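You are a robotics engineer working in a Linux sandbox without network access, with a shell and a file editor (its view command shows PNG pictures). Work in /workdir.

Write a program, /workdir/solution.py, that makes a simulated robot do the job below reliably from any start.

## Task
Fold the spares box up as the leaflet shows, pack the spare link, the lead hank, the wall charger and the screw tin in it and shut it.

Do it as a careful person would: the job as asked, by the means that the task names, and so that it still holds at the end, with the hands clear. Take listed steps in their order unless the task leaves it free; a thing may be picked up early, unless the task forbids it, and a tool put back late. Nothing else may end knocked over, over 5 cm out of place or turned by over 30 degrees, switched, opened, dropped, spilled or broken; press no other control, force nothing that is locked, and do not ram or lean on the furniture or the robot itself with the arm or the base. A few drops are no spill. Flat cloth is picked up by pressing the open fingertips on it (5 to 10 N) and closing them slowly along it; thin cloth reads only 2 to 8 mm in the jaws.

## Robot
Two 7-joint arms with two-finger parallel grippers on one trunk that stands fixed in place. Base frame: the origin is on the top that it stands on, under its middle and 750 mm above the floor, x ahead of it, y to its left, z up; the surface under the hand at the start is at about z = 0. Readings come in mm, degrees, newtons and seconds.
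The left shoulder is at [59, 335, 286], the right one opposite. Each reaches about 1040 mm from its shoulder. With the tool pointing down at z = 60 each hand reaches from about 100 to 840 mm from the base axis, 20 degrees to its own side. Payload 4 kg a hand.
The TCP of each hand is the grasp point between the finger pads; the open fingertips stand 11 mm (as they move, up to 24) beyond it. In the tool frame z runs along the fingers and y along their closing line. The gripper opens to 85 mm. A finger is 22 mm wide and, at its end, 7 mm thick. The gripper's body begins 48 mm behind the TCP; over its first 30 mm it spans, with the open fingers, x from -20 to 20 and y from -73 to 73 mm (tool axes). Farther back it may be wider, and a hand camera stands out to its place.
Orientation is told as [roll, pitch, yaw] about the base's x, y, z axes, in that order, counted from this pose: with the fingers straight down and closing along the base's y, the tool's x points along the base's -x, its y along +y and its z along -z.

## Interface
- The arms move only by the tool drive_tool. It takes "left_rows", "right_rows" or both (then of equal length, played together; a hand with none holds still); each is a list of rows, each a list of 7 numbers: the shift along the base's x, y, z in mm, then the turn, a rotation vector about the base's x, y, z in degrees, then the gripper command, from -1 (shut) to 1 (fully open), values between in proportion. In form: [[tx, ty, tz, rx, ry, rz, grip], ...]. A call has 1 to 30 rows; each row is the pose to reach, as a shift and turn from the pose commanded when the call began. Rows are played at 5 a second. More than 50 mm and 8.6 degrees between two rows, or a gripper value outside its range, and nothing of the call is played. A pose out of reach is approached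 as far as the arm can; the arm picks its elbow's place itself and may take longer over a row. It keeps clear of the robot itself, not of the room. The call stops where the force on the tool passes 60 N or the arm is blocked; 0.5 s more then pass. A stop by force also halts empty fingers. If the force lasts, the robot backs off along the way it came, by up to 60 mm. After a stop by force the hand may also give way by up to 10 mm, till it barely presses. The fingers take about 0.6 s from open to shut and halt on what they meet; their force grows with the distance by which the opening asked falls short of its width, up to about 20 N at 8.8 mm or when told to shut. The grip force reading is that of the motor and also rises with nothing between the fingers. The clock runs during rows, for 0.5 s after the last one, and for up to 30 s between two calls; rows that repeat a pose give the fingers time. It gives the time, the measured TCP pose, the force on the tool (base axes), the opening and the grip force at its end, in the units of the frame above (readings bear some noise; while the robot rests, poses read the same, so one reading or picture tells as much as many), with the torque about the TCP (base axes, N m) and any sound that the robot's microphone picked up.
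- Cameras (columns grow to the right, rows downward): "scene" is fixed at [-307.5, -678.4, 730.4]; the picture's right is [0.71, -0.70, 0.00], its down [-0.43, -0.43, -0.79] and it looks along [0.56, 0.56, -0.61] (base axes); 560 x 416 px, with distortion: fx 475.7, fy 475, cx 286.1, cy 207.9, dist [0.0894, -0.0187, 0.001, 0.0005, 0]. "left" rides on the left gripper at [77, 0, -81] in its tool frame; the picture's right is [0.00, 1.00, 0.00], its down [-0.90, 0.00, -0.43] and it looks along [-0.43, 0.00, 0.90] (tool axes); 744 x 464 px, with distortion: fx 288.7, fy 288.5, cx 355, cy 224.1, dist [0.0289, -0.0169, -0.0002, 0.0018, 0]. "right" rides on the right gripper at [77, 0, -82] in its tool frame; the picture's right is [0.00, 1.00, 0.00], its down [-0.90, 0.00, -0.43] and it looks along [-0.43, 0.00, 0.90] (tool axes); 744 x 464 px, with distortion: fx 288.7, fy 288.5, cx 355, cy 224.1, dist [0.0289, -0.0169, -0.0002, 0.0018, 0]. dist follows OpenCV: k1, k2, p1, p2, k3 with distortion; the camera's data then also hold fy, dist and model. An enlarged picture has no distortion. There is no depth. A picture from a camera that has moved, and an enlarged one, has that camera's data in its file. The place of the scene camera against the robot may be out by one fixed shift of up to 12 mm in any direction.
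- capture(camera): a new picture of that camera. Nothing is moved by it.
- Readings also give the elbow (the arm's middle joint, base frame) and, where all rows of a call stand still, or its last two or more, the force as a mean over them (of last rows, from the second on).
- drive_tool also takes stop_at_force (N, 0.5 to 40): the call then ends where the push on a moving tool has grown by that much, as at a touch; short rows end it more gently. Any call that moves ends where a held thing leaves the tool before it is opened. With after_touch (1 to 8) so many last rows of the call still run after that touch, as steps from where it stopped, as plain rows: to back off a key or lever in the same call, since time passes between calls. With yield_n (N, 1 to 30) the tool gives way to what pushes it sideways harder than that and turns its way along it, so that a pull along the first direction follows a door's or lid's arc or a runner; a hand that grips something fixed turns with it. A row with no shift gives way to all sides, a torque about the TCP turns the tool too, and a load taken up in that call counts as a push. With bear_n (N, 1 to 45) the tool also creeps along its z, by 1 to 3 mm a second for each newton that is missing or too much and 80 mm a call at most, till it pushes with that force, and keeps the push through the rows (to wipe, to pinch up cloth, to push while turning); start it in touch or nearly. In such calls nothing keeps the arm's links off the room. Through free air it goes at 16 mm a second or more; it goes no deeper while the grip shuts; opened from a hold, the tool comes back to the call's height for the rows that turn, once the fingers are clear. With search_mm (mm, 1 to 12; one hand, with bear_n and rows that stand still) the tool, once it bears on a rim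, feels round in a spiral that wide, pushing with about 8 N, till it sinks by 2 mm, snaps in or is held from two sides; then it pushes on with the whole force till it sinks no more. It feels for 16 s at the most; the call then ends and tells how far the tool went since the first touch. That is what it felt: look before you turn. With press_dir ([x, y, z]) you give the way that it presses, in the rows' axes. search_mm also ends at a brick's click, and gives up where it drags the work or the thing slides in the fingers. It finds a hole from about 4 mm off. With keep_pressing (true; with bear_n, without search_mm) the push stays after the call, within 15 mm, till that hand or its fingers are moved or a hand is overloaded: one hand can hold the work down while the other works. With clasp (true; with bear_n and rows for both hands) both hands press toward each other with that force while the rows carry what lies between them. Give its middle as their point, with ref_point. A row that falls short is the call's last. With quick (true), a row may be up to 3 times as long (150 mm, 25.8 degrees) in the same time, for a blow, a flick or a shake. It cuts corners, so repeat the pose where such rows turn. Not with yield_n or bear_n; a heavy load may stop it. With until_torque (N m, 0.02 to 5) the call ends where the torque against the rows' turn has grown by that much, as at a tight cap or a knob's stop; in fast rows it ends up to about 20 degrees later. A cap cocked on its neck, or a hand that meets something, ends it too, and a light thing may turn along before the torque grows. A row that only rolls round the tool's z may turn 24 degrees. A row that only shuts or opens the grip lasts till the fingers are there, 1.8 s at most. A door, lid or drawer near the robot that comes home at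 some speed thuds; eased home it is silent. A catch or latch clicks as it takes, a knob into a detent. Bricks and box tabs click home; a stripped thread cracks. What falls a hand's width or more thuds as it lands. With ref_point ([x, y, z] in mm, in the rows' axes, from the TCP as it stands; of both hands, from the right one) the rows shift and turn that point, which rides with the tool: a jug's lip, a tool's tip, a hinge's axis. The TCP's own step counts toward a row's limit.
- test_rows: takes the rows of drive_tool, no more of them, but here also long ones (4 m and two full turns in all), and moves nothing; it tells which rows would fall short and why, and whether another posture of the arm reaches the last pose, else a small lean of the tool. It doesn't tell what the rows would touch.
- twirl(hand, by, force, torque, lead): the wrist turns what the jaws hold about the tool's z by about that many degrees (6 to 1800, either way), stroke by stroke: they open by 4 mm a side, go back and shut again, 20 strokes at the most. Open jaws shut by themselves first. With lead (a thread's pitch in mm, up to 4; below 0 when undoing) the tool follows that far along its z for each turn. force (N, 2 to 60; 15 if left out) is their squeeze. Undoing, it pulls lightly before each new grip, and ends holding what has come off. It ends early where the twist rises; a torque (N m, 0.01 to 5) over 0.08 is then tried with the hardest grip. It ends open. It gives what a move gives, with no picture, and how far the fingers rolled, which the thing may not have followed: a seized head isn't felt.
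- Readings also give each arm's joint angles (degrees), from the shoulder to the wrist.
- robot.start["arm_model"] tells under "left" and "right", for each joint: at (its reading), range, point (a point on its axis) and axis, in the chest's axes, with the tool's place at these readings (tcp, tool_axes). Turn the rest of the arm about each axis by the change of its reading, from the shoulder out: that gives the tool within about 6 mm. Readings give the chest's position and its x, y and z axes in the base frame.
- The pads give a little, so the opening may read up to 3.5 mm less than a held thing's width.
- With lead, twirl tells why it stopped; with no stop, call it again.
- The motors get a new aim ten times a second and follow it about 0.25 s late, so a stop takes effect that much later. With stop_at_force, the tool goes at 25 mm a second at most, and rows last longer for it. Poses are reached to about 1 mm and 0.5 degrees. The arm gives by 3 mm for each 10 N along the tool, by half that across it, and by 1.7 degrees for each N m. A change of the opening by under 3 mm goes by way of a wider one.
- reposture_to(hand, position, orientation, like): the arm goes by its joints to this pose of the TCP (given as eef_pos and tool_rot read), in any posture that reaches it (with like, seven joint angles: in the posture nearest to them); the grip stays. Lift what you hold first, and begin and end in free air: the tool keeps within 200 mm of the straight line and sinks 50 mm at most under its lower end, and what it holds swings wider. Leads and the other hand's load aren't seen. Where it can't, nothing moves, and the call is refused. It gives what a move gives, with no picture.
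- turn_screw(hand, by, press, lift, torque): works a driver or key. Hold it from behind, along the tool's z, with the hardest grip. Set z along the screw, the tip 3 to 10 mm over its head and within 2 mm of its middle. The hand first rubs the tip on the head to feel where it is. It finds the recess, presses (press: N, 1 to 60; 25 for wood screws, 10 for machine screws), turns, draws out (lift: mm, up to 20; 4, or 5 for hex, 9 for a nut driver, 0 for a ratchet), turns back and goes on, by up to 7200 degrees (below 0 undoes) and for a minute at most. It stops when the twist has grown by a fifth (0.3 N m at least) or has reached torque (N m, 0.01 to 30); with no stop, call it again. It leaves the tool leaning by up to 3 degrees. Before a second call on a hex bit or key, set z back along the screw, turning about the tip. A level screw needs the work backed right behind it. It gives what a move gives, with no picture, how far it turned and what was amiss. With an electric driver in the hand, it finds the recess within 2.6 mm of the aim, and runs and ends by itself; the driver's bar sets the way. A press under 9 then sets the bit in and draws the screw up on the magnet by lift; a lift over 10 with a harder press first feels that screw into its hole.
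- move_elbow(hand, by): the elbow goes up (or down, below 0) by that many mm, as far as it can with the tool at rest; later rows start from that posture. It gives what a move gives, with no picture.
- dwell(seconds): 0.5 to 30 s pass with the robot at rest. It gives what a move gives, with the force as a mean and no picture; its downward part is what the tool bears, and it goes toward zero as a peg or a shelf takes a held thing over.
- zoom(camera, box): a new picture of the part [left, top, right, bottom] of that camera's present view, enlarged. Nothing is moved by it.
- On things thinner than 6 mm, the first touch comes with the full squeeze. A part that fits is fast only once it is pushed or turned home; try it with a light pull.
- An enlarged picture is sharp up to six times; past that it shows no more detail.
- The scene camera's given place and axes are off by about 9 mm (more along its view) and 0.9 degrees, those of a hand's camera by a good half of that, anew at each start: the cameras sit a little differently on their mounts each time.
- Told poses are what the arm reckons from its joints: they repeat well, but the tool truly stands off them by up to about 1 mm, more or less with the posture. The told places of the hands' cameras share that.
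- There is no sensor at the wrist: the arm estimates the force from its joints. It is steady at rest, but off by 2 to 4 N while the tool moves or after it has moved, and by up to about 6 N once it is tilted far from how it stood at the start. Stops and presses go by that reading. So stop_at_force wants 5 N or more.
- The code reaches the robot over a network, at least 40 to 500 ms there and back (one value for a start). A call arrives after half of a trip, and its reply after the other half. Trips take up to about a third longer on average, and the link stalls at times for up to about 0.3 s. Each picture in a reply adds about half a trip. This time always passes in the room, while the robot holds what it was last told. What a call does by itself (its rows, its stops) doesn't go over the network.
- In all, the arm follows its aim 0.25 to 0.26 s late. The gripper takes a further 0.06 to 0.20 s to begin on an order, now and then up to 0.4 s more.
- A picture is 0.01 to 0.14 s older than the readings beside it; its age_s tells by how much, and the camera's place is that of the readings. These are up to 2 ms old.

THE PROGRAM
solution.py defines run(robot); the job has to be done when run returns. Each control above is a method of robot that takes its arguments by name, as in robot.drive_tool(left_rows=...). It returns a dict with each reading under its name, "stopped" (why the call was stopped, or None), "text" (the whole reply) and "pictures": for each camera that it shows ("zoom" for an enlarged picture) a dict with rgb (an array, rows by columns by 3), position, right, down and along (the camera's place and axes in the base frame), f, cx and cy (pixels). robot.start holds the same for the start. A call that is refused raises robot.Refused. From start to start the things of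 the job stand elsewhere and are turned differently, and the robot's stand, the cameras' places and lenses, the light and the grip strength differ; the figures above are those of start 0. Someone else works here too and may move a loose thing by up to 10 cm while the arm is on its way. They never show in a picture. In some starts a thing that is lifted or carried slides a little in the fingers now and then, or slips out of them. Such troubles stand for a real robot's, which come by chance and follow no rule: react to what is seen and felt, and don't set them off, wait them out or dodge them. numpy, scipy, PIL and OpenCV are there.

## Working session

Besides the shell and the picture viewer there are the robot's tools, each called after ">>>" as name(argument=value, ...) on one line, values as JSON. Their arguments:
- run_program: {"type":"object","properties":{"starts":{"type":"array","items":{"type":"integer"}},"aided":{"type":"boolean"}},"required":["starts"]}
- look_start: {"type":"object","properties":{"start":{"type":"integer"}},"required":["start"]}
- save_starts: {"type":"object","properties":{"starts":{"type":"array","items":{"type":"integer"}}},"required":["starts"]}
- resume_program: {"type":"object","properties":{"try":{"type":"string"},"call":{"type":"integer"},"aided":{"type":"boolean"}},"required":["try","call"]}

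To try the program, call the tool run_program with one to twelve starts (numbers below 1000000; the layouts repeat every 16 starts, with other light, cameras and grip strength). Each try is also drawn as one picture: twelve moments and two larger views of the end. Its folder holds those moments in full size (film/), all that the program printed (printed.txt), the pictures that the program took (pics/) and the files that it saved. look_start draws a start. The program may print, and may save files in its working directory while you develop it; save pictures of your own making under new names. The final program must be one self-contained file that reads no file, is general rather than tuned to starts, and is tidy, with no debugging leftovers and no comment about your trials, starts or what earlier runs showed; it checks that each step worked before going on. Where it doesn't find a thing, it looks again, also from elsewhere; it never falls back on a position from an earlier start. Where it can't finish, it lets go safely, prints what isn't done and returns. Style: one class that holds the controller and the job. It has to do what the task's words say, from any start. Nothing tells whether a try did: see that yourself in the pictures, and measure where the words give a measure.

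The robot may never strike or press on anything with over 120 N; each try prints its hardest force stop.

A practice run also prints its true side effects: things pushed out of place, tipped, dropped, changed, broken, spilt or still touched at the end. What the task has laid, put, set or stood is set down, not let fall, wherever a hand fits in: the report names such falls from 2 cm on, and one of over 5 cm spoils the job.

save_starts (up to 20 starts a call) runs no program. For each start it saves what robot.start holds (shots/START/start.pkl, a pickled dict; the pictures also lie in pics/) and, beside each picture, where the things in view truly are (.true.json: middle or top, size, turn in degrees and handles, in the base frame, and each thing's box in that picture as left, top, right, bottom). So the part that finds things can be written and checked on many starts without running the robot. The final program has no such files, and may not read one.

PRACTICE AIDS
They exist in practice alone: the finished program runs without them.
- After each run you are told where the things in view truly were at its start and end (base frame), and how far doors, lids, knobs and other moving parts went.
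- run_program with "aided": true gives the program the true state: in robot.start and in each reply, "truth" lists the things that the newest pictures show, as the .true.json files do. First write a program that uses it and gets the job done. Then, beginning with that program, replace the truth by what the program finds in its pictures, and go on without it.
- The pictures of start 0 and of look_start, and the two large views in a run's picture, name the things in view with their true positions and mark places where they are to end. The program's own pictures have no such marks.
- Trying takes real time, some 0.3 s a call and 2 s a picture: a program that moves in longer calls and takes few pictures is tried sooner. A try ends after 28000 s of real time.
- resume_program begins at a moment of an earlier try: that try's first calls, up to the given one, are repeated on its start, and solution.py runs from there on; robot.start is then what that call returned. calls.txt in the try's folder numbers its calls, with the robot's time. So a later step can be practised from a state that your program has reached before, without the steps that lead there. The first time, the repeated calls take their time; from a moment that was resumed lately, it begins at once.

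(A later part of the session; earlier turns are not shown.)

```bash
cd /workdir; grep -v swing runs/076_start33/log.txt | cut -c1-220 | head -70; ls runs/076_start33; cat src/b_see.py
```

```text
   1 l p(417,347,330) e(-0,-0,0) F(1,-1,-2) w85 g0   >>  box[194.6  44.3  -0.3]
survey [193.8  45.3  -0.4] err [-0.8  0.9 -0.1] edge 480.0 486.0 leaflet [ 338.1 -306.2  358. ] [340.0, -305.0, 133.0] {'left': array([ 2.6,  2.3,  2.1, -0.1,  0.2, -0.1]), 'right': array([-3.5,  7.9, -9.8,  0.3,  0.1,  
  seen [193.7  45.3  -0.4] err [-0.9  0.9 -0.1] q 0.67 
== fold the right side call 36
  cast right start [  20.  -112.1   30.4    0.     0.    -4.8   60. ] hold [-20.   50.   27.1   0.    0.    0.    0. ] press None box [193.7  45.3  -0.4] cpu 0.5
 121 l p(-20,50,127) e(0,-0,-0) F(-1,-0,0) w0 g22   >> 
 124 l p(-20,50,26) e(-0,0,6) F(-0,1,20) w0 g17   >> 
 126 l p(-20,50,26) e(-0,0,11) F(-1,2,35) w0 g17   >> 
 132 r p(20,-113,30) e(-0,-0,-0) F(1,3,1) w60 g0   >> 
 136 r p(20,-104,19) e(-0,-11,1) F(4,-13,9) w65 g10   >> 
 138 r p(19,-94,44) e(-1,-9,-0) F(2,-11,7) w64 g8   >> SR=41
 140 r p(20,-118,26) e(-0,0,0) F(0,3,1) w46 g0   >> SR=17
 142 r p(19,-80,53) e(-1,-3,-2) F(0,-3,-2) w46 g1   >> SR=85
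 145 r p(20,-48,33) e(-0,-5,7) F(-2,-8,21) w50 g8   >> SR=160 eRB=-72 eRF=-73
 148 r p(20,-90,79) e(0,-0,0) F(1,2,1) w46 g0   >> SR=83 eRB=-37 eRF=-37
 150 r p(19,-90,140) e(-0,-0,-0) F(-0,1,1) w0 g22   >> 
 156 l p(-20,50,140) e(-0,0,0) F(-1,-1,1) w0 g22   >> 
  seen [193.7  45.6  -0.4] err [-0.9  1.2 -0.1] q 0.68 SR=83/83 eRF=-38/-37 eRB=-36/-37
== fold the left side call 57
While trying to fold the left side: there is no room to work on the box.
time: 159.5
left_eef_pos: [210.1, 190.3, 329.9]
left_tool_rot: [0.1, 11.7, -0.1]
left_wrist_force: [2.0, -0.8, -0.9]
left_wrist_torque: [0.07, 0.22, -0.2]
left_gripper_width: 0.0
left_grip_force: 21.9
left_joint angles: [33.3, -7.0, 0.2, 110.0, -6.2, 87.0, 147.8]
left_elbow: [20.0, 363.0, 702.9]
right_eef_pos: [209.7, -190.0, 330.4]
right_tool_rot: [0.0, 11.9, -0.2]
right_wrist_force: [-0.3, 2.1, 0.2]
right_wrist_torque: [-0.23, -0.22, 0.16]
right_gripper_width: 0.0
right_grip_force: 21.6
right_joint angles: [32.6, -6.9, -0.3, 109.9, -6.5, 87.1, 147.8]
right_elbow: [20.0, -361.9, 704.0]
chest position: [-0.0, -0.2, 285.8]
chest axes: [[1.0, 0.0, 0.0], [0.0, 1.0, 0.0], [0.0, 0.0, 1.0]]
While trying to fold the left side: there is no room to work on the box.
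time: 159.5
left_eef_pos: [210.1, 190.3, 329.9]
left_tool_rot: [0.1, 11.7, -0.1]
left_wrist_force: [2.0, -0.8, -0.9]
left_wrist_torque: [0.07, 0.22, -0.2]
left_gripper_width: 0.0
left_grip_force: 21.9
left_joint angles: [33.3, -7.0, 0.2, 110.0, -6.2, 87.0, 147.8]
left_elbow: [20.0, 363.0, 702.9]
right_eef_pos: [209.7, -190.0, 330.4]
right_tool_rot: [0.0, 11.9, -0.2]
right_wrist_force: [-0.3, 2.1, 0.2]
right_wrist_torque: [-0.23, -0.22, 0.16]
right_gripper_width: 0.0
right_grip_force: 21.6
right_joint angles: [32.6, -6.9, -0.3, 109.9, -6.5, 87.1, 147.8]
right_elbow: [20.0, -361.9, 704.0]
chest position: [-0.0, -0.2, 285.8]
chest axes: [[1.0, 0.0, 0.0], [0.0, 1.0, 0.0], [0.0, 0.0, 1.0]]
While trying to fold the left side: there is no room to work on the box.
time: 159.5
left_eef_pos: [210.1, 190.3, 329.9]
left_tool_rot: [0.1, 11.7, -0.1]
left_wrist_force: [2.0, -0.8, -0.9]
left_wrist_torque: [0.07, 0.22, -0.2]
left_gripper_width: 0.0
left_grip_force: 21.9
left_joint angles: [33.3, -7.0, 0.2, 110.0, -6.2, 87.0, 147.8]
left_elbow: [20.0, 363.0, 702.9]
right_eef_pos: [209.7, -190.0, 330.4]
calls.txt
film
film.png
log.txt
pics
printed.txt
solution.py


# A picture without distortion, its camera's place and axes (right, down, along), and maps of how
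# much each pixel looks like white card and like the brown table.
View = namedtuple('View', 'hand rgb position axes f centre white brown')


def table_tint(rgb):
    """Red and blue gains that give the table, the commonest brown in the picture, its own colour."""
    pixels = cv2.blur(rgb.astype(np.float32), (5, 5)).reshape(-1, 3) + 1
    ratios = pixels[:, 2] / pixels[:, 0]
    counts, edges = np.histogram(ratios[pixels[:, 0] > 70], 25, (0.5, 0.8))
    table = np.median(pixels[np.abs(ratios - edges[counts.argmax()]) < 0.03], axis=0)
    return table[1] / table * TABLE_COLOUR


def make_view(hand, picture, tint):
    rgb, f, centre = picture['rgb'], picture['f'], np.array([picture['cx'], picture['cy']])
    if picture.get('dist') is not None:
        lens, plain = (np.array([[f, 0, centre[0]], [0, fy, centre[1]], [0, 0, 1]]) for fy in (picture['fy'], f))
        rgb = cv2.undistort(rgb, lens, np.array(picture['dist']), None, plain)
    rgb = (rgb * tint).astype(np.float32)
    red, _, blue = cv2.split(cv2.GaussianBlur(rgb, (0, 0), 0.6))
    pale = (blue + 1) / (red + 1)
    lit = np.clip((red - 35) / 30, 0, 1)
    white = lit * np.interp(pale, (0.72, 0.97, 1.1, 1.25), (0, 1, 1, 0)).astype(np.float32)
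    brown = lit * np.interp(pale, (0.74, 0.81), (1, 0)).astype(np.float32)
    axes = np.array([picture[name] for name in ('right', 'down', 'along')])
    return View(hand, rgb, np.array(picture['position']), axes, f, centre, white, brown)


def remounted(view, error):
    """The view with its camera shifted and turned, along and about its own axes."""
    return view._replace(position=view.position + error[:3] @ view.axes, axes=turn(error[3:]) @ view.axes)


def project(view, points):
    ahead = (points - view.position) @ view.axes.T
    return view.centre + view.f * ahead[..., :2] / np.maximum(ahead[..., 2:], 1)


def sample(image, pixels):
    pixels = np.clip(pixels, -9, 9999).astype(np.float32)
    return cv2.remap(image, pixels[..., 0], pixels[..., 1], cv2.INTER_LINEAR)


def shows_card(view, frames, pixels):
    """Which pixels should show a face of the card, and neither a cut edge nor what lies behind."""
    normals = (PLANES[..., :3] @ frames[0].transpose(0, 2, 1)).transpose(1, 0, 2)
    offsets = PLANES[..., 3].T + (normals * (frames[1] - view.position)).sum(-1)
    rays = np.insert(pixels - view.centre, 2, view.f, axis=1) @ view.axes
    slopes = (normals @ rays.T + 1e-9).astype(np.float32)
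    depths = offsets[..., None].astype(np.float32) / slopes
    entries = np.where(slopes < 0, depths, 0)
    first = entries.max(0)
    first[first >= np.where(slopes > 0, depths, np.inf).min(0)] = np.inf
    panel, each = first.argmin(0), np.arange(len(rays))
    return np.isfinite(first[panel, each]) & (PLANES[panel, entries[:, panel, each].argmax(0), 4] > 0)


def mark_points(frames, marks, along=0):
    panel = marks[:, 0].astype(int)
    return np.einsum('nij,nj->ni', frames[0][panel], marks[:, 1:4] + along * marks[:, 4:]) + frames[1][panel]


def match_edges(view, frames, marks, reach):
    """Seek, within reach of each mark where the white should end, the pixel where it does.

    Gives those marks, the directions out of the white, the pixels found and how clear each is (below 0: it is not there)."""
    pixels = project(view, mark_points(frames, marks))
    out = spin(project(view, mark_points(frames, marks, 0.5)) - pixels, 90)
    out /= np.linalg.norm(out, axis=1, keepdims=True) + 1e-9
    keep = np.flatnonzero(((pixels > 3) & (pixels < np.subtract(view.white.shape[::-1], 4))).all(1))
    for step in (0.15, 1.5):
        inner, outer = (shows_card(view, frames, pixels[keep] + side * step * out[keep]) for side in (-1, 1))
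        out[keep[outer]] *= -1
        keep = keep[inner != outer]
    if not len(keep):
        return marks[keep], out[keep], pixels[keep], np.zeros(0)
    marks, pixels, out = marks[keep], pixels[keep], out[keep]
    offsets = np.arange(-reach - 2, reach + 2.1, 0.5)
    white, brown = (sample(image, pixels[:, None] + offsets[:, None] * out[:, None]) for image in (view.white, view.brown))
    falls = np.maximum(white[:, :-1] - white[:, 1:], 0)
    best = ((white[:, :-8] - white[:, 8:]) * (1 - 0.6 * (offsets[4:-4] / reach) ** 2)).argmax(1)
    window = np.take_along_axis(falls, best[:, None] + np.arange(8), 1)
    found = offsets[best] + 0.25 + window @ np.arange(8) / 2 / (window.sum(1) + 1e-6)
    clear = np.clip(3 * (white[:, :-8] - white[:, 8:])[np.arange(len(best)), best] - 0.2, 0, 1) * (1 - 0.6 * np.minimum((found / reach) ** 2, 1))
    inside = offsets < 0
    missing = np.maximum(brown[:, inside].mean(1), 0.4 * white[:, inside].mean(1))
    return marks, out, pixels + found[:, None] * out, clear - (1 - clear) * missing


def card_score(views, box, angles, marks=MARKS, reach=3):
    """The clearness of all edges that the views should show with the box like this."""
    frames = panel_frames(angles, box)
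    return np.concatenate([match_edges(view, frames, marks, reach)[3] for view in views])


def fit_card(views, box, angles, reaches, slip=100.0, loose=(), shift=0.0):
    """Fit the box to the edges in the views: its pose as far as it may slip, the angles of its loose
    creases, and the errors of the cameras' mounts as far as they may shift."""
    spread = np.array([*[slip] * 3, *[3 * (name in loose) for name in CREASES], *([shift] * 3 + [shift / 10] * 3) * len(HANDS)])
    start, free = np.array([*box, *angles.values(), *np.zeros(6 * len(HANDS))]), spread > 0

    def state(steps):
        values = start.copy()
        values[free] += steps * spread[free]
        return values[:3], dict(zip(CREASES, values[3:])), dict(zip(HANDS, values[3 + len(CREASES):].reshape(-1, 6)))

    def scene(steps):
        box, angles, errors = state(steps)
        return panel_frames(angles, box), [remounted(view, errors[view.hand]) if shift else view for view in views]

    def misses(steps):
        frames, seen = scene(steps)
        return np.concatenate([((project(view, mark_points(frames, marks)) - found) * out).sum(1) * (clear > 0.25) * clear
                               for view, (marks, out, found, clear) in zip(seen, matches)])

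    steps = np.zeros(free.sum())
    for reach in reaches:
        frames, seen = scene(steps)
        matches = [match_edges(view, frames, MARKS, reach) for view in seen]
        now = misses(steps)
        slopes = np.column_stack([(misses(steps + nudge) - now) / 1e-4 for nudge in 1e-4 * np.eye(len(steps))])
        change = np.zeros_like(steps)
        for scale in reach * np.array([1, 0.6, 0.4, 0.25, 0.25, 0.2]):      # Gauss-Newton with ever less heed to outliers
            weighted = slopes.T / (1 + ((now + slopes @ change) / scale) ** 2) ** 2 / 4
            change = -np.linalg.solve(weighted @ slopes + np.eye(len(steps)), weighted @ now + steps)
        steps += change
    return state(steps)


def read_box(views, box, angles, hoped, loose):
    """The box's pose, its crease angles and how well they fit, found from a rough pose, the former angles
    and those hoped for. These creases, and any whose panels are not where they should be, are tried at all angles."""
    def refined(box, angles, reaches=(8, 6, 4, 3)):
        box, angles, _ = fit_card(views, box, angles, reaches, loose=loose)
        return card_score(views, box, angles).sum(), box, angles

    guesses = [angles, {**angles, **hoped}][:1 + bool(hoped)]
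    best = max((refined(fit_card(views, box, guess, (32, 24, 16, 10))[0], guess) for guess in guesses), key=lambda fit: fit[0])
    for _ in range(3):
        before = best[0]
        for names, choices in (bend for bend in BENDS if bend[0][0] in loose):
            score, box, angles = best
            clear = card_score(views, box, angles, MARKS[np.isin(MARKS[:, 0], carried_by(names[0]))])
            if names[0] in hoped or (clear < -0.1).sum() > 4 + 0.15 * (clear > 0.4).sum():
                tries = [{**angles, **dict(zip(names, choice))} for choice in choices]
                other = refined(box, max(tries, key=lambda bent: card_score(views, box, bent, MARKS[::3], 5).sum()))
                best = other if other[0] > score + 10 else best
        if best[0] == before:
            break
    _, box, angles = refined(*best[1:], (4, 3))
    return box, angles, card_score(views, box, angles).mean()


def cells(middle, half, cell):
    """The points of a map from above: rows run along x and columns along y."""
    return np.stack(np.meshgrid(*[m + np.arange(-(h // cell), h // cell + 1.0) * cell for m, h in zip(middle, half)], indexing='ij'), -1)


def from_above(view, image, points, z):
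    """An image as it would lie on these points of the plane at height z."""
    return sample(image, project(view, np.insert(points, 2, z, axis=2)))


def stamp(outlines, angle, cell, margin):
    """A map, laid out like those from above, of how deep each cell lies in the turned outlines (below 0 outside)."""
    half = int((max(np.linalg.norm(outline, axis=1).max() for outline in outlines) + margin) / cell) + 1
    fine = np.zeros((6 * half + 3,) * 2, np.uint8)
    for outline in outlines:
        cv2.fillConvexPoly(fine, np.int32(16 * (spin(outline, angle)[:, ::-1] * 3 / cell + 3 * half + 1)), 1, shift=4)
    inner, outer = (cv2.distanceTransform(image, cv2.DIST_L2, 5)[1::3, 1::3] for image in (fine, 1 - fine))
    return (inner - outer) * cell / 3


def best_place(scores, angles, middle, cell):
    """The pose at which maps of scores, one for each angle, are highest, and that score."""
    scores = np.array(scores)
    k, *at = np.unravel_index(scores.argmax(), scores.shape)
    return np.array([*(middle + (at - np.array(scores.shape[1:]) // 2) * cell), angles[k]]), scores.max()


def slide(image, kernel):
    return cv2.filter2D(image, -1, kernel.astype(np.float32), borderType=cv2.BORDER_CONSTANT)


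def seek_box(views, angles, turns):
    """Roughly where on the table the card lies, turned one of these ways."""
    cell = 4
    card = np.mean([from_above(view, view.white - view.brown, cells(*TABLE, cell), CARD) for view in views], axis=0)
    depths = [stamp([panel[:, :2] for panel in panels(angles)], angle, cell, 16) for angle in turns]
    return best_place([slide(card, np.interp(depth, (-16, -4, 4, 16), (0, -1, 1, 0.1))) for depth in depths], turns, TABLE[0], cell)[0]


def thing_maps(view, name, points):
    """Maps from above of how much the view has the thing's colour, and of edges like those round it.

    An edge that faces the camera lies at the thing's foot, any other at its top."""
    look, cell = LOOKS[name], points[1, 0, 0] - points[0, 0, 0]
    level = np.median(view.rgb[::4, ::4, 1][view.brown[::4, ::4] > 0.9])
    edges = 0
    for z, facing in zip(look.heights, (1, -1)):
        rgb = cv2.GaussianBlur(from_above(view, view.rgb, points, z), (0, 0), max(0.6, 1.2 / cell)) + 1
        slope = np.stack(np.gradient(np.log(rgb + 0.15 * level) @ look.against, cell), -1)
        steep = np.linalg.norm(slope, axis=-1, keepdims=True)
        edges += slope * steep / (steep ** 2 + look.faint ** 2) * (facing * (slope * (view.position[:2] - points)).sum(-1, keepdims=True) > 0)
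    colour = np.interp(rgb[..., 2] / rgb[..., 0], look.blue, (0, 1, 1, 0)) * np.interp(rgb[..., 1] / level, look.light, (0, 1, 1, 0))
    return np.float32([colour, edges[..., 0], edges[..., 1]]) * cv2.erode(np.uint8(rgb.max(2) > 2), np.ones((5, 5)))


def match_thing(views, name, middle, half, cell, angles):
    """The pose at which the views show a thing best, and how well."""
    points, look = cells(middle, half, cell), LOOKS[name]
    maps = [thing_maps(view, name, points) for view in views]
    patch, scores = cells((0, 0), [THINGS[name][0][0] / 2 + 12] * 2, cell), []
    for angle in angles:
        away = np.min([outside(patch, (*spin((u, 0), angle), angle), np.subtract(look.size, 2 * look.radius))
                       for u in look.parts], axis=0) - look.radius
        core, rim = away < -2, np.exp(-(away / max(cell, 1.5)) ** 2)
        spots = sum(np.exp(-(np.linalg.norm(patch - spin((u, 0), angle), axis=-1) / 2.5) ** 2) for u in look.spots)
        kernels = [core / core.sum() - 0.5 * spots / max(np.sum(spots), 1e-6), *np.gradient(away, cell) * rim / rim.sum()]
        found = [np.maximum(colour, 0) * np.maximum(along_x + along_y, 0) for colour, along_x, along_y in
                 ([slide(*pair) for pair in zip(images, kernels)] for images in maps)]
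        scores.append(np.linalg.norm(found, axis=0))
    return best_place(scores, angles, np.array(middle), cell)


def seek_thing(views, name, middle, half):
    """A thing's pose within an area, or None if it does not show there."""
    turns = THINGS[name][0][0] != THINGS[name][0][1]
    pose, _ = match_thing(views, name, middle, half, 3, range(0, 180, 8) if turns else [0])
    pose, score = match_thing(views, name, pose[:2], (70, 70), 1, pose[2] + np.arange(-6, 7, 2) if turns else [0])
    return pose if score > LOOKS[name].least else None


def bare_table(views, box, cell):
    """A map from above of where any of the views sees the table or the flat blank on it."""
    points = cells(*TABLE, cell)
    blank = np.any([outside(from_base(points, box), (*(outline.min(0) + outline.max(0)) / 2, 0), np.ptp(outline, axis=0)) < 4
                    for outline in OUTLINES], axis=0)
    return np.max([blank, *[from_above(view, view.brown, points, 0) for view in views]], axis=0)


def seek_edge(views, box):
    """How far ahead the table ends."""
    cell = 2
    x, y = np.moveaxis(cells(*TABLE, cell), -1, 0)
    share = bare_table(views, box, cell)[:, np.abs(y[0]) < SHOULDER[1]].mean(1)
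    return x[np.argmax((share < 0.15) & (x[:, 0] > box[0])), 0]


def seek_leaflet(views, box, edge):
    """The leaflet's pose, or None. It shows as a long white edge on the table that ends in a corner."""
    cell = 3
    points, patch, table = cells(*TABLE, cell), cells((0, 0), (170, 170), cell), bare_table(views, box, cell)
    white = np.max([from_above(view, view.white, points, 0) for view in views], axis=0) * (1 - table)
    x, y = np.moveaxis(points, -1, 0)
    free = (np.hypot(x - SHOULDER[0], np.abs(y) - SHOULDER[1]) > 160) & (x < edge - 30)     # the arms are white too
    best, top = None, 0.4
    for side, angle in itertools.product((1, -1), range(0, 360, 2)):
        def share(image, inward, along):
            """The mean of a map over a strip that is measured from the corner."""
            strip = outside(patch, (*spin((np.mean(inward), side * np.mean(along)), angle), angle), (np.ptp(inward), np.ptp(along)))
            weights = np.clip(0.5 - strip / cell, 0, 1)
            return slide(image, weights / weights.sum())

        scores = free * share(white, (0, 9), (0, 165)) * share(table, (-9, 0), (0, 165)) * share(table, (0, 9), (-30, 0))
        corner, score = best_place([scores], [angle], TABLE[0], cell)
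        pose = np.array([*to_base(np.multiply(LEAFLET[:2], (0.5, side / 2)), corner), angle])
        if score > top and np.abs(spin(np.diag(LEAFLET[:2]), angle)[:, 0]).sum() / 2 + pose[0] < edge + 30:
            score *= 1 - table[outside(points, pose, LEAFLET) < 0].mean()
            best, top = (pose, score) if score > top else (best, top)
    return best
```

```bash
cd /workdir; cat fake.py; grep -n -A300 "== pack the spare link" runs/076_start42/log.txt | grep -vE "^[0-9]+-(left_|right_|chest|time|left joints|right joints)" | cut -c1-220 | head -70
```

```text
import sys,json,glob,pickle,time,builtins,traceback
sys.path.insert(0,'/workdir')
import solution as S
from solution import *
print=builtins.print
S.print=builtins.print
from dev.arm import fk,track,LIM
POSE=json.load(open('/workdir/dev/true_pose.json'))
def layout(n):
    T={}
    for f in glob.glob(f'/workdir/shots/{n}/pics/*.true.json'):
        d=json.load(open(f)); d=d if isinstance(d,list) else d.get('things',d)
        for t in d: T[t['name']]=t
    th={k:np.array([*T[k]['centre'][:2],T[k]['yaw']],float) for k in THINGS if k in T}
    guess={0:('screw tin',(130,-215,0)),4:('screw tin',(150,-230,0)),7:('screw tin',(150,-220,0)),11:('screw tin',(200,-215,0)),14:('spare link',(200,-220,170))}
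    if n in guess: th[guess[n][0]]=np.array(guess[n][1],float)
    if n==4: th['wall charger']=np.array([40,-200,-80.])
    t=T.get('box leaflet'); lf=np.array([*t['centre'][:2],t['yaw']+90.]) if t else np.array([-200,400,0.])
    return np.array(POSE[str(n)]),th,lf
def elbow(hand,pose):
    s=np.array([59,335*SIGN[hand],286.]); w=wrists(pose); d=np.linalg.norm(w-s); e=(w-s)/d
    a=(421**2-315**2+d*d)/(2*d); h=np.sqrt(max(421**2-a*a,0)); up=np.array([0,0.3*SIGN[hand],1.]); up-=up@e*e
    return s+a*e+h*up/np.linalg.norm(up)
def links(hand,q):
    pt=fk(hand,q)[3]; return np.vstack([np.linspace(pt[1],pt[3],10),np.linspace(pt[3],pt[5],9)[1:]])
class R:
    Refused=KeyError
    def reposture_to(s,hand,position,orientation,like):
        c=s.c; q=track(hand,like,[c.target]*2)[-1][0]; q0=np.array(c.state[hand+'_joint angles']); c.nset+=1; c.calls+=1
        path=np.array([fk(hand,q0+(q-q0)*t)[0] for t in np.linspace(0,1,12)]); a,b=path[0],path[-1]
        t=np.clip((path-a)@(b-a)/max((b-a)@(b-a),1),0,1); dev=np.linalg.norm(path-a-t[:,None]*(b-a),axis=1).max(); sink=min(a[2],b[2])-path[:,2].min()
        o=links(OTHER[hand],c.state[OTHER[hand]+'_joint angles']); arms=min(np.linalg.norm(links(hand,q0+(q-q0)*t)[:,None]-o,axis=2).min() for t in np.linspace(0,1,8))
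        for k,v in (('dev',-dev),('sink',-sink),('arms',arms),('lim',np.minimum(q-LIM[:,0],LIM[:,1]-q)[[0,1,2,4,5,6]].min())):
            if v<c.worst.get(k,(1e9,))[0]: c.worst[k]=(round(v),c.stepname,hand,c.aim[hand].round(),c.target.round(),q0.round(),q.round())
        c.state[hand+'_joint angles']=q; c.state[hand+'_elbow']=links(hand,q)[9]; c.state['stopped']=None; return c.state
    def __init__(s,n): s.start=pickle.load(open(f'/workdir/shots/{n}/start.pkl','rb'))
EFFECT={'side':82,'lid wing':51,'lid flap':89,'back ear':90,'front ear':88,'inner wall':80,'back wall':19}
class Fake(BoxJob):
    def __init__(s,n,verbose=True):
        super().__init__(R(n)); s.state=dict(s.state); s.box,s.things,s.leaflet=layout(n); s.rows_n=0; s.calls=0; s.v=verbose; s.ev=[]; s.width=3; s.robot.c=s; s.worst={}; s.stepname=''; s.nset=0
        if abs(wrap(s.box[2]))<90: s.wall_x=490
        else: s.edge_x=337
    def say(s,*a):
        if s.v: print('   ',*a)
    def measured(s,hand): return s.aim[hand].copy() if hasattr(s,'box') else super().measured(hand)
    def go(s,hand,poses,step=35.,carrying=False,**o):
        p=in_steps(s.aim[hand],poses,step); s.rows_n+=len(p); s.calls+=(len(p)+19)//20; s.aim[hand]=p[-1]
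        tr=track(hand,s.state[hand+'_joint angles'],p); q=tr[-1][0]; s.state[hand+'_joint angles']=q
        o=links(OTHER[hand],s.state[OTHER[hand]+'_joint angles'])
        for (qq,err),pose in zip(tr,p):
            L=links(hand,qq); m=np.minimum(qq-LIM[:,0],LIM[:,1]-qq); m[3]+=10
            for k,v in (('err',-err),('lim',m.min()),('post',np.hypot(L[:,0],L[:,1]).min()),('arms',np.linalg.norm(L[:,None]-o,axis=2).min()),('elbow z',L[9,2]),('j2',qq[1])):
                if v<s.worst.get(k,(1e9,))[0]: s.worst[k]=(round(v),s.stepname,hand,pose.round(),qq.round())
        s.state[hand+'_elbow']=links(hand,q)[9]; s.state[hand+'_gripper_width']=max(p[-1,6],s.width); s.heard+=' click click'
        return False
    def drive(s,paths,**o):
        for h,p in paths.items(): s.go(h,p)
        return False
    def travel(s,hand,goal):
        try: super().travel(hand,goal)
        except Trouble:
            s.say('NO WAY',hand,s.aim[hand],goal,'other',s.aim[OTHER[hand]],s.room(hand,goal)); raise
    def swing(s,hand,pose): s.target=pose; return super().swing(hand,pose)
    def survey(s):
        s.go_home()
    def see(s): s.go_home()
    def check_box(s,h): pass
    def see_things(s): pass
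    def see_thing(s,name,hand): s.width=THINGS[name][0][1]
    def move_box(s,goal,*a):
        s.width=3; s.say('move',s.box,'->',goal); b=s.box.copy(); super().move_box(goal,*a)
        if not np.allclose(b,s.box): s.ev.append('move')
    def press_tabs(s,*a): s.state[a[0]+'_gripper_width']=9; super().press_tabs(*a)
    def drag_box(s,goal): s.ev.append('drag'); super().drag_box(goal)
    def plan_carry(s,name,goals):
        t=time.time(); s.stepname=name; p=super().plan_carry(name,goals); s.ev.append(name.split()[1])
        s.say('carry',name,s.things[name],len(goals),p and (p[0],p[1][0],p[1][-1]),'%.1fs'%(time.time()-t)); return p
    def set_up(s,work,wanted):
        t=time.time(); c=super().set_up(work,wanted); s.say('cast',c[0],c[1][0][0],c[2],c[3],'%.1fs'%(time.time()-t)); return c
    def fold(s,name,least,work,wanted):
        s.say('==',name); s.stepname=name
        if name=='front wall':
            for k in SIDES: s.move_box(s.box,[k])
            s.width=9
        s.perform(work(0),wanted)
        for k,v in EFFECT.items():
            if name.endswith(k): s.angles[name]=v
        if name.endswith('side'):
            for e in ('front','back'): s.angles[name.replace('side',e+' ear')]=-43
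        if name=='front wall': s.angles.update({'front wall':89,'wall top':86,'inner wall':93,'left side':89,'right side':89,'left front ear':89,'right front ear':89})
        if name in('inner wall','front wall'): s.box=s.box+[*spin([7,0],s.box[2]),0]
        if least==40 and name=='back wall': s.angles[name]=50; s.angles['lid']=3
        if name=='lid flap': s.box=s.box+[-5,0,0]
    def until(s,what,done,act,tries=4):
        if what=='shut the lid':
            s.stepname='tuck'; s.say('== tuck'); act(0); s.angles.update({'back wall':88,'lid':63,'left lid wing':86,'right lid wing':86}); s.box=s.box-[6,0,0]
            s.stepname='close'; s.say('== close'); act(0); return
        for k in range(3):
            act(0)
            if done(): return
        raise Trouble(what)
if __name__=='__main__':
    ns=[int(a) for a in sys.argv[1:] if a.isdigit()]
    for n in ns:
        c=Fake(n,'v' in sys.argv); t=time.time()
        try: c.do(); r='ok'
        except Trouble as e: r='TROUBLE %s'%e
        print(n,r,'calls',c.calls,'rows',c.rows_n,'cpu %.0f'%(time.time()-t),c.box,c.ev,'settles',c.nset,flush=True)
        for k,v in c.worst.items():
            if v[0]<dict(err=-1,lim=5,post=50,arms=112,dev=-180,sink=-30,j2=-15).get(k,450): print('      ',k,*v,flush=True)
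344:== pack the spare link call 383
345-  carry spare link [ 177 -258   30] ('left', array([ 177. , -258. ,   28.3,  210. ,    0. ,    0. ,   19. ]), array([163.1,  -2.7,  30.3,  95.7,   0. ,   0. ,  19. ])) cpu 0.3
346-1082 r swing True [ 210. -190.  330.   -0.] -> [ 300. -400.  400.  -55.    0.   -0.] dt 7.2 e [-0.1 -0.4  0.1  0.   0.1  0.1] dq [ 1.  0.  1. -0.  0.  0.  0.]
347-1096 l swing True [210. 190. 330.   0.] -> [ 177. -258.  140.  210.    0.    0.] dt 14.3 e [ 0.1 -0.2 -0.2 -0.3  0.1  0.2] dq [ 1.  0.  3. -0. -2. -1.  2.]
348-1097 l p(24,-280,120) e(-0,0,0) F(-1,0,-0) w35 g0   >> 
349-1099 l p(24,-281,54) e(-0,-0,-0) F(0,-1,-1) w35 g0   >> 
350-1101 l p(24,-281,28) e(0,-0,0) F(-1,-0,-1) w35 g0   >> 
351-1103 l p(24,-281,28) e(0,-0,0) F(-2,-0,-0) w0 g21   >> 
352-1105 l p(24,-281,28) e(0,-0,0) F(-1,0,-0) w35 g0   >> 
353-While trying to pack the spare link: the hand has missed the spare link.
376-head pan, tilt: [-11.4, 70.3]
377-1106 l p(24,-281,28) e(0,0,0) F(-1,0,0) w46 g0   >> 
378-1108 l p(24,-281,140) e(0,-0,0) F(-0,1,-2) w46 g0   >> 
379-1122 l swing True [ 177.3 -258.4  140.   210.2] -> [210. 190. 330.   0.  12.   0.] dt 14.3 e [ 0.1 -0.1 -0.1  0.3  0.  -0.2] dq [-1.  0. -1. -0.  0.  0. -0.]
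380-1127 r swing True [ 300. -400.  400.  -55.] -> [ 210. -190.  330.   -0.   12.   -0.] dt 3.2 e [ 0.   0.4 -0.1  0.   0.1  0.1] dq [-1.  0. -1. -0. -0.  0.  0.]
381-  seen [125.8  18.7   5.6] err [-0.4 -1.2  0.3] q 0.79 h1=90/89 h2=90/88 h3=90/91 flap=92/91 SL=90/90 eLF=90/90 eLB=90/90 WL=46/46 SR=90/89 eRF=90/90 eRB=90/90 WR=48/47
382-  carry spare link [ 244 -236   30] ('right', array([ 247.6, -233.9,   28.9, -150. ,    8.7,    5. ,   19. ]), array([162.6,   1.5,  30.9, -84.4,  -1. ,  10. ,  19. ])) cpu 0.3
383-1133 l swing True [210. 190. 330.   0.] -> [300. 300. 350.  30.   0.   0.] dt 5.9 e [0.3 0.4 0.2 0.  0.1 0. ] dq [ 1.  0.  1. -0.  0.  0.  0.]
384-1141 r swing True [ 210. -190.  330.   -0.] -> [ 247.6 -233.9  140.  -150.     8.7    5. ] dt 8.6 e [ 0.1 -0.5  0.1  0.2  0.1 -0.1] dq [ 1.  1.  2. -1. -0.  0.  1.]
385-1143 r p(96,-263,120) e(-1,0,0) F(-0,-1,2) w35 g0   >> 
386-1144 r p(96,-263,55) e(-1,0,0) F(-0,-0,3) w35 g0   >> 
387-1146 r p(96,-264,29) e(-0,-0,0) F(-0,-2,2) w35 g0   >> 
388-1148 r p(96,-264,29) e(-0,-0,0) F(-0,-1,2) w19 g26   >> 
389-1152 r p(35,-21,77) e(-0,0,-0) F(-1,-2,2) w19 g26   >> 
390-1153 r p(35,-21,55) e(-0,-0,-0) F(-1,-0,2) w19 g26   >> 
391-1154 r p(35,-21,32) e(0,-0,1) F(-0,-0,6) w19 g26   >> 
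392-1156 r p(35,-21,31) e(0,-0,0) F(0,-2,3) w30 g0   >> 
393-1158 r p(35,-21,140) e(0,0,0) F(-0,-2,2) w0 g21   >> 
394-1167 r swing True [162.6   1.5 140.  -84.4] -> [ 210. -190.  330.   -0.   12.   -0.] dt 8.6 e [ 0.2 -0.3 -0.1 -0.1 -0.  -0. ] dq [ 0. -0.  1. -0.  0.  0.  0.]
395-1169 l swing True [300. 300. 350.  30.] -> [210. 190. 330.   0.  12.   0.] dt 2.1 e [ 0.1  0.   0.3  0.1 -0.3  0. ] dq [-1. -0. -1. -0.  0. -0.  0.]
396-  seen [126.1  18.9   5.7] err [-0.1 -1.1  0.3] q 0.78 h1=90/89 h2=90/88 h3=90/91 flap=92/91 SL=90/90 eLF=90/90 eLB=90/90 WL=46/46 SR=90/89 eRF=90/90 eRB=90/90 WR=47/47
397-== pack the lead hank call 418
398-  carry lead hank [  43 -250   -2] ('left', array([  18.8, -249.2,   29.1,  178. ,  -26. ,    0.9,   33. ]), array([146.5,  74.2,  31.1,   5.7,  25.9,   2.6,  33. ])) cpu 0.3
399-1175 r swing True [ 210. -190.  330.   -0.] -> [ 300. -300.  350.  -30.    0.   -0.] dt 5.8 e [-0.2 -0.2  0.4  0.  -0.1  0. ] dq [ 1. -0.  1. -0.  0.  0. -0.]
400-1178 l swing True [210. 190. 330.   0.] -> [170.  20. 330.   0.  12.   0.] dt 2.9 e [-0.7 -0.4  0.1  0.  -0.2 -0. ] dq [-4.  0. -5. -0.  1. -0. -1.]
401-1190 l swing True [170.  20. 330.   0.] -> [170.   20.  240.  178.  -26.    0.9] dt 12.5 e [ 0.  -0.5  0.4  0.  -0.1 -0.1] dq [-4.  0. -5. -0.  1.  1. -0.]
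402-1194 l swing True [170.  20. 240. 178.] -> [  18.8 -249.2  240.   178.   -26.     0.9] dt 3.7 e [-0.5 -0.3 -0.2  0.1  0.1  0.1] dq [ 1.  0.  3. -1. -2. -1.  1.]
403-REFUSED reposture_to it found no way there; nothing moved
404-1194 l swing False [  18.8 -249.2  240.   178. ] -> [  18.8 -249.2  140.   178.   -26.     0.9] dt 0.0 e [-0.5 -0.3 99.8  0.1  0.1  0.1] dq [  2.  -5.   3. -10.  -4.  11.   9.]
405-REFUSED reposture_to it found no way there; nothing moved
406-1194 l swing False [  18.8 -249.2  240.   178. ] -> [  18.8 -249.2  140.   178.   -26.     0.9] dt 0.0 e [-0.5 -0.3 99.8  0.1  0.1  0.1] dq [  2.  -5.   3. -10.  -4.  11.   9.]
407-REFUSED reposture_to it found no way there; nothing moved
408-1194 l swing False [  18.8 -249.2  240.   178. ] -> [  18.8 -249.2  140.   178.   -26.     0.9] dt 0.0 e [-0.5 -0.3 99.8  0.1  0.1  0.1] dq [  2.  -5.   3. -10.  -4.  11.   9.]
409-REFUSED reposture_to it found no way there; nothing moved
410-1194 l swing False [  18.8 -249.2  240.   178. ] -> [  18.8 -249.2  140.   178.   -26.     0.9] dt 0.0 e [-0.5 -0.3 99.8  0.1  0.1  0.1] dq [  2.  -5.   3. -10.  -4.  11.   9.]
411-REFUSED reposture_to it found no way there; nothing moved
412-1194 l swing False [  18.8 -249.2  240.   178. ] -> [  18.8 -249.2  140.   178.   -26.     0.9] dt 0.0 e [-0.5 -0.3 99.8  0.1  0.1  0.1] dq [  2.  -5.   3. -10.  -4.  11.   9.]
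413-1199 l swing True [  18.8 -249.2  240.   178. ] -> [170.   20.  240.  178.  -26.    0.9] dt 5.5 e [ 0.1  0.   0.5 -0.2 -0.2 -0. ] dq [-3.  0. -4. -0.  1.  0. -0.]
414-1203 l swing True [170.  20. 240. 178.] -> [  18.8 -249.2  240.   178.   -26.     0.9] dt 3.6 e [-0.4 -0.1 -0.1 -0.1 -0.2 -0.2] dq [ 1.  1.  2. -1. -1. -0.  1.]
415-REFUSED reposture_to it found no way there; nothing moved
416-1203 l swing False [  18.8 -249.2  240.   178. ] -> [  18.8 -249.2  140.   178.   -26.     0.9] dt 0.0 e [-0.4 -0.1 99.9 -0.1 -0.2 -0.2] dq [  1.  -5.   1. -10.  -3.  11.   8.]
417-REFUSED reposture_to it found no way there; nothing moved
418-1203 l swing False [  18.8 -249.2  240.   178. ] -> [  18.8 -249.2  140.   178.   -26.     0.9] dt 0.0 e [-0.4 -0.1 99.9 -0.1 -0.2 -0.2] dq [  1.  -5.   1. -10.  -3.  11.   8.]
419-REFUSED reposture_to it found no way there; nothing moved
420-1203 l swing False [  18.8 -249.2  240.   178. ] -> [  18.8 -249.2  140.   178.   -26.     0.9] dt 0.0 e [-0.4 -0.1 99.9 -0.1 -0.2 -0.2] dq [  1.  -5.   1. -10.  -3.  11.   8.]
421-REFUSED reposture_to it found no way there; nothing moved
422-1203 l swing False [  18.8 -249.2  240.   178. ] -> [  18.8 -249.2  140.   178.   -26.     0.9] dt 0.0 e [-0.4 -0.1 99.9 -0.1 -0.2 -0.2] dq [  1.  -5.   1. -10.  -3.  11.   8.]
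423-REFUSED reposture_to it found no way there; nothing moved
424-1203 l swing False [  18.8 -249.2  240.   178. ] -> [  18.8 -249.2  140.   178.   -26.     0.9] dt 0.0 e [-0.4 -0.1 99.9 -0.1 -0.2 -0.2] dq [  1.  -5.   1. -10.  -3.  11.   8.]
425-1208 l swing True [  18.8 -249.2  240.   178. ] -> [170.   20.  240.  178.  -26.    0.9] dt 5.5 e [-0.5 -0.1  0.3 -0.  -0.2  0.1] dq [-3.  0. -3. -0.  1.  0. -1.]
426-1212 l swing True [170.  20. 240. 178.] -> [  18.8 -249.2  240.   178.   -26.     0.9] dt 3.6 e [-0.2 -0.1 -0.1  0.   0.2 -0.1] dq [ 1.  0.  3. -1. -2. -1.  1.]
427-REFUSED reposture_to it found no way there; nothing moved
428-1212 l swing False [  18.8 -249.2  240.   178. ] -> [  18.8 -249.2  140.   178.   -26.     0.9] dt 0.0 e [-0.2 -0.1 99.9  0.   0.2 -0.1] dq [  2.  -5.   3. -10.  -4.  11.   9.]
429-REFUSED reposture_to it found no way there; nothing moved
430-1212 l swing False [  18.8 -249.2  240.   178. ] -> [  18.8 -249.2  140.   178.   -26.     0.9] dt 0.0 e [-0.2 -0.1 99.9  0.   0.2 -0.1] dq [  2.  -5.   3. -10.  -4.  11.   9.]
431-REFUSED reposture_to it found no way there; nothing moved
432-1212 l swing False [  18.8 -249.2  240.   178. ] -> [  18.8 -249.2  140.   178.   -26.     0.9] dt 0.0 e [-0.2 -0.1 99.9  0.   0.2 -0.1] dq [  2.  -5.   3. -10.  -4.  11.   9.]
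433-REFUSED reposture_to it found no way there; nothing moved
434-1212 l swing False [  18.8 -249.2  240.   178. ] -> [  18.8 -249.2  140.   178.   -26.     0.9] dt 0.0 e [-0.2 -0.1 99.9  0.   0.2 -0.1] dq [  2.  -5.   3. -10.  -4.  11.   9.]
435-REFUSED reposture_to it found no way there; nothing moved
```

```bash
cd /workdir; grep -B14 -A3 "passed its limit" runs/076_start35/log.txt | grep -vE "^(left_|right_|chest|time|left joints|right joints)" | cut -c1-200 | head -50; echo ------;  grep -B14 -A3 "passed its limit" runs/076_start36/log.txt | grep -vE "^(left_|right_|chest|time|left joints|right joints)" | cut -c1-200 | head -50; echo -----; grep -B14 -A3 "has lost" runs/076_start42/log.txt | cut -c1-200 | head -40
```

```text
 606 r p(-58,56,58) e(0,-0,0) F(-2,1,0) w30 g1   >> h1=88 h2=4 h3=108
 608 r p(-54,56,48) e(1,-0,3) F(1,1,8) w30 g1   >> h1=90 h2=8 h3=121
 609 r p(-56,55,45) e(5,-1,9) F(11,3,24) w26 g25   >> h2=17
 610 r p(-57,55,42) e(7,-1,6) F(14,1,18) w23 g25   >> SL=84 SR=84 h2=24
 612 r p(-59,55,39) e(3,-1,2) F(7,-0,9) w18 g21   >> h2=34 h3=125
 614 r p(-62,55,38) e(0,-1,2) F(2,-0,5) w12 g22   >> SL=86 SR=86 h2=48
 616 l p(25,21,140) e(0,-0,-0) F(-1,0,-0) w0 g26   >> h2=57 h3=122
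 618 l swing True [207.8  -2.2 140.   90.7] -> [207.8  -2.2 240.   90.7 -16.1   7.8] dt 2.8 e [-0.1 -0.5  0.3  0.3 -0.  -0.3] dq [-3.  0. -3. -1.  0.  1. -1.]
 620 l swing True [207.8  -2.2 240.   90.7] -> [250.  110.  240.   90.7 -16.1   7.8] dt 1.9 e [ 0.4  0.4  0.4  0.2 -0.  -0.1] dq [-1. -0. -0. -0. -0.  0.  0.]
 628 l swing True [250.  110.  240.   90.7] -> [250.  110.  140.  270.7  -0.2  14. ] dt 7.4 e [ 0.1  0.   0.2 -0.3  0.1  0.1] dq [ 0.  0.  1. -0. -1.  0.  1.]
 630 l swing True [250.  110.  140.  270.7] -> [290.7 105.9 140.  270.7  -0.2  14. ] dt 1.7 e [-0.6 -0.2  0.2 -0.3  0.1  0. ] dq [ 0.  1.  1. -1.  0.  0.  0.]
 631 l p(-59,-86,76) e(0,0,-0) F(-1,0,1) w0 g26   >> h2=59 h3=120 box[ 231.2   17.8 -179.3]
 632 l p(-60,-86,69) e(-0,-0,12) F(4,-3,34) w0 g26   >> 
 633 l p(-61,-86,69) e(-1,0,15) F(4,-3,41) w0 g25   >> 
 634 r p(-62,56,37) e(0,0,0) F(-0,-1,0) w13 g2 stopped in row 2 (left hand): the force on the tool passed its limit a  >> h2=63 h3=109
While trying to fold the front wall: stopped in row 2 (left hand): the force on the tool passed its limit at 60 N (the readings are from after the stop); the commanded pose is now the measured one.
--
stops so far: 1, the hardest at 60 N
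stopped in row 2 (left hand): the force on the tool passed its limit at 60 N (the readings are from after the stop); the commanded pose is now the measured one
 636 r p(-62,56,37) e(0,0,0) F(0,-0,0) w50 g0   >> h2=50 h3=90
 637 r p(-61,57,140) e(1,0,0) F(0,-2,-0) w50 g0   >> h1=88 h3=83
 638 l p(-61,-86,139) e(-0,-1,-1) F(1,1,1) w0 g25   >> SL=81 SR=81 eLF=84 eRF=85 h1=52 h2=35 h3=79
------
 186 r p(20,-90,140) e(-0,-0,0) F(1,-0,2) w0 g18   >> 
 189 r swing True [242.3 -53.2 140.   -0. ] -> [ 210. -190.  330.   -0.   12.   -0.] dt 3.3 e [-0.7  0.   0.5 -0.3 -0.1 -0.2] dq [-2. -0. -2. -0. -0.  0.  0.]
 191 l p(22,56,140) e(-1,-0,-0) F(0,-0,0) w0 g26   >> 
 194 l swing True [245.5  91.7 140.   45. ] -> [210. 190. 330.   0.  12.   0.] dt 3.5 e [ 0.   0.1  0.2  0.1 -0.2  0. ] dq [-4. -0. -4. -0. -0.  0.  1.]
  seen [221.4  36.2  -0.5] err [-0.2 -0.   0.4] q 0.71 SL=80/80 eLF=-35/-35 eLB=-35/-35 SR=81/81 eRF=-37/-36 eRB=-35/-36
== fold the right back ear call 90
  cast right start [  89.2 -116.7   32.     0.     0.    -3.    36. ] hold [-25.   45.   27.1   0.    0.    0.    0. ] press None box [221.4  36.2  -0.5] cpu 1.8
 202 l swing True [210. 190. 330.   0.] -> [196.9  81.4 140.   -0.5   0.    0. ] dt 8.2 e [-0.7 -0.4  0.1 -0.2  0.2 -0.1] dq [-0.  1.  0. -1.  0.  0.  0.]
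 203 l p(-25,45,127) e(-0,-0,-1) F(1,-1,1) w0 g25   >> 
 205 l p(-25,46,26) e(0,1,6) F(2,4,21) w0 g20   >> 
 206 l p(-25,46,26) e(0,1,11) F(1,5,33) w0 g21   >> 
 208 r swing True [ 210. -190.  330.   -0.] -> [309.6 -81.4 240.   -0.5  -0.   -3. ] dt 2.2 e [ 0.2  0.2  0.5  0.1  0.  -0. ] dq [ 4.  0.  5. -0. -1.  0.  1.]
 210 r swing True [309.6 -81.4 240.   -0.5] -> [309.6 -81.4 140.   -0.5  -0.   -3. ] dt 1.8 e [-0.2 -0.1  0.1 -0.1 -0.1  0.2] dq [-1.  1. -1. -1.  2.  0. -1.]
 212 r p(88,-117,32) e(-1,-0,0) F(-0,1,1) w36 g0   >> 
 215 r p(77,-66,49) e(0,0,0) F(0,1,2) w0 g24 stopped in row 14 (left hand): the force on the tool passed its limit   >> eRB=77 box[215.3  35.6  -3. ]
While trying to fold the right back ear: stopped in row 14 (left hand): the force on the tool passed its limit at 60 N (the readings are from after the stop); the commanded pose is now the measured on
--
stops so far: 1, the hardest at 60 N
stopped in row 14 (left hand): the force on the tool passed its limit at 60 N (the readings are from after the stop); the commanded pose is now the measured one
 217 l p(-25,46,139) e(0,0,-1) F(-1,-0,-2) w0 g25   >> eRB=61 box[206.6  41.   -5.5]
 218 r p(76,-66,140) e(-0,0,-0) F(0,-1,1) w36 g0   >> eRB=43 box[203.9  41.9  -6.3]
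 221 r swing True [297.6 -30.6 140.   -0.6] -> [ 210. -190.  330.   -0.   12.   -0.] dt 3.0 e [-0.3 -0.1  0.   0.2 -0.2 -0.1] dq [-1. -0. -0.  0.  0. -0.  0.]
-----
survey [ 136.1   -2.6 -178. ] err [-0.1 -0.4  0.2] edge 342.0 inf leaflet [-138.5  372.   180. ] None {'left': array([ 4.4, -3.3,  3.7, -0.5, -0.2, -0.1]), 'right': array([ 0.4, -4.5,  1.3, -0.2,  0. 
  seen [ 136.2   -2.6 -178. ] err [-0.  -0.4  0.2] q 0.96 
== fold the left side call 35
  move box [ 136.2   -2.6 -178. ] -> [222.  35. 180.]
  carry wall charger [216 191 130] ('right', array([216. , 191. ,  28.8, -50. ,   0. ,   0. ,  34. ]), array([250. , 270. ,  27.8, -90. ,   0. ,   0. ,  34. ])) cpu 0.9
 109 l swing True [210. 190. 330.   0.] -> [300. 400. 400.  55.   0.   0.] dt 16.0 e [ 0.  -0.1  0.2  0.1  0.1  0. ] dq [ 0.  0.  1. -0.  0.  0.  0.]
 116 r swing True [ 210. -190.  330.   -0.] -> [216. 191. 140. -50.   0.   0.] dt 6.3 e [-0.4 -0.4  0.1 -0.   0.   0.1] dq [ 0.  1.  0. -1.  0.  0.  0.]
 117 r p(-86,-191,120) e(1,-0,-0) F(1,0,2) w51 g0   >> 
 119 r p(-86,-191,55) e(0,-0,0) F(1,-0,1) w51 g0   >> 
 121 r p(-87,-190,28) e(-0,1,-0) F(2,-0,1) w50 g0   >> 
 122 r p(-87,-190,29) e(-0,0,0) F(2,0,1) w34 g26   >> 
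 125 r p(-123,-269,76) e(0,-0,-0) F(-0,-0,1) w34 g26   >> 
 126 r p(-123,-268,52) e(1,0,0) F(1,0,0) w34 g0   >> 
 127 r p(-123,-269,48) e(0,0,0) F(2,0,0) w0 g20 stopped in row 1 (right hand): the held thing left the tool; the comma  >> 
While trying to fold the left side: the hand has lost what it held.
time: 127.2
left_eef_pos: [300.0, 399.6, 400.1]
left_tool_rot: [0.1, 0.1, 55.1]
```

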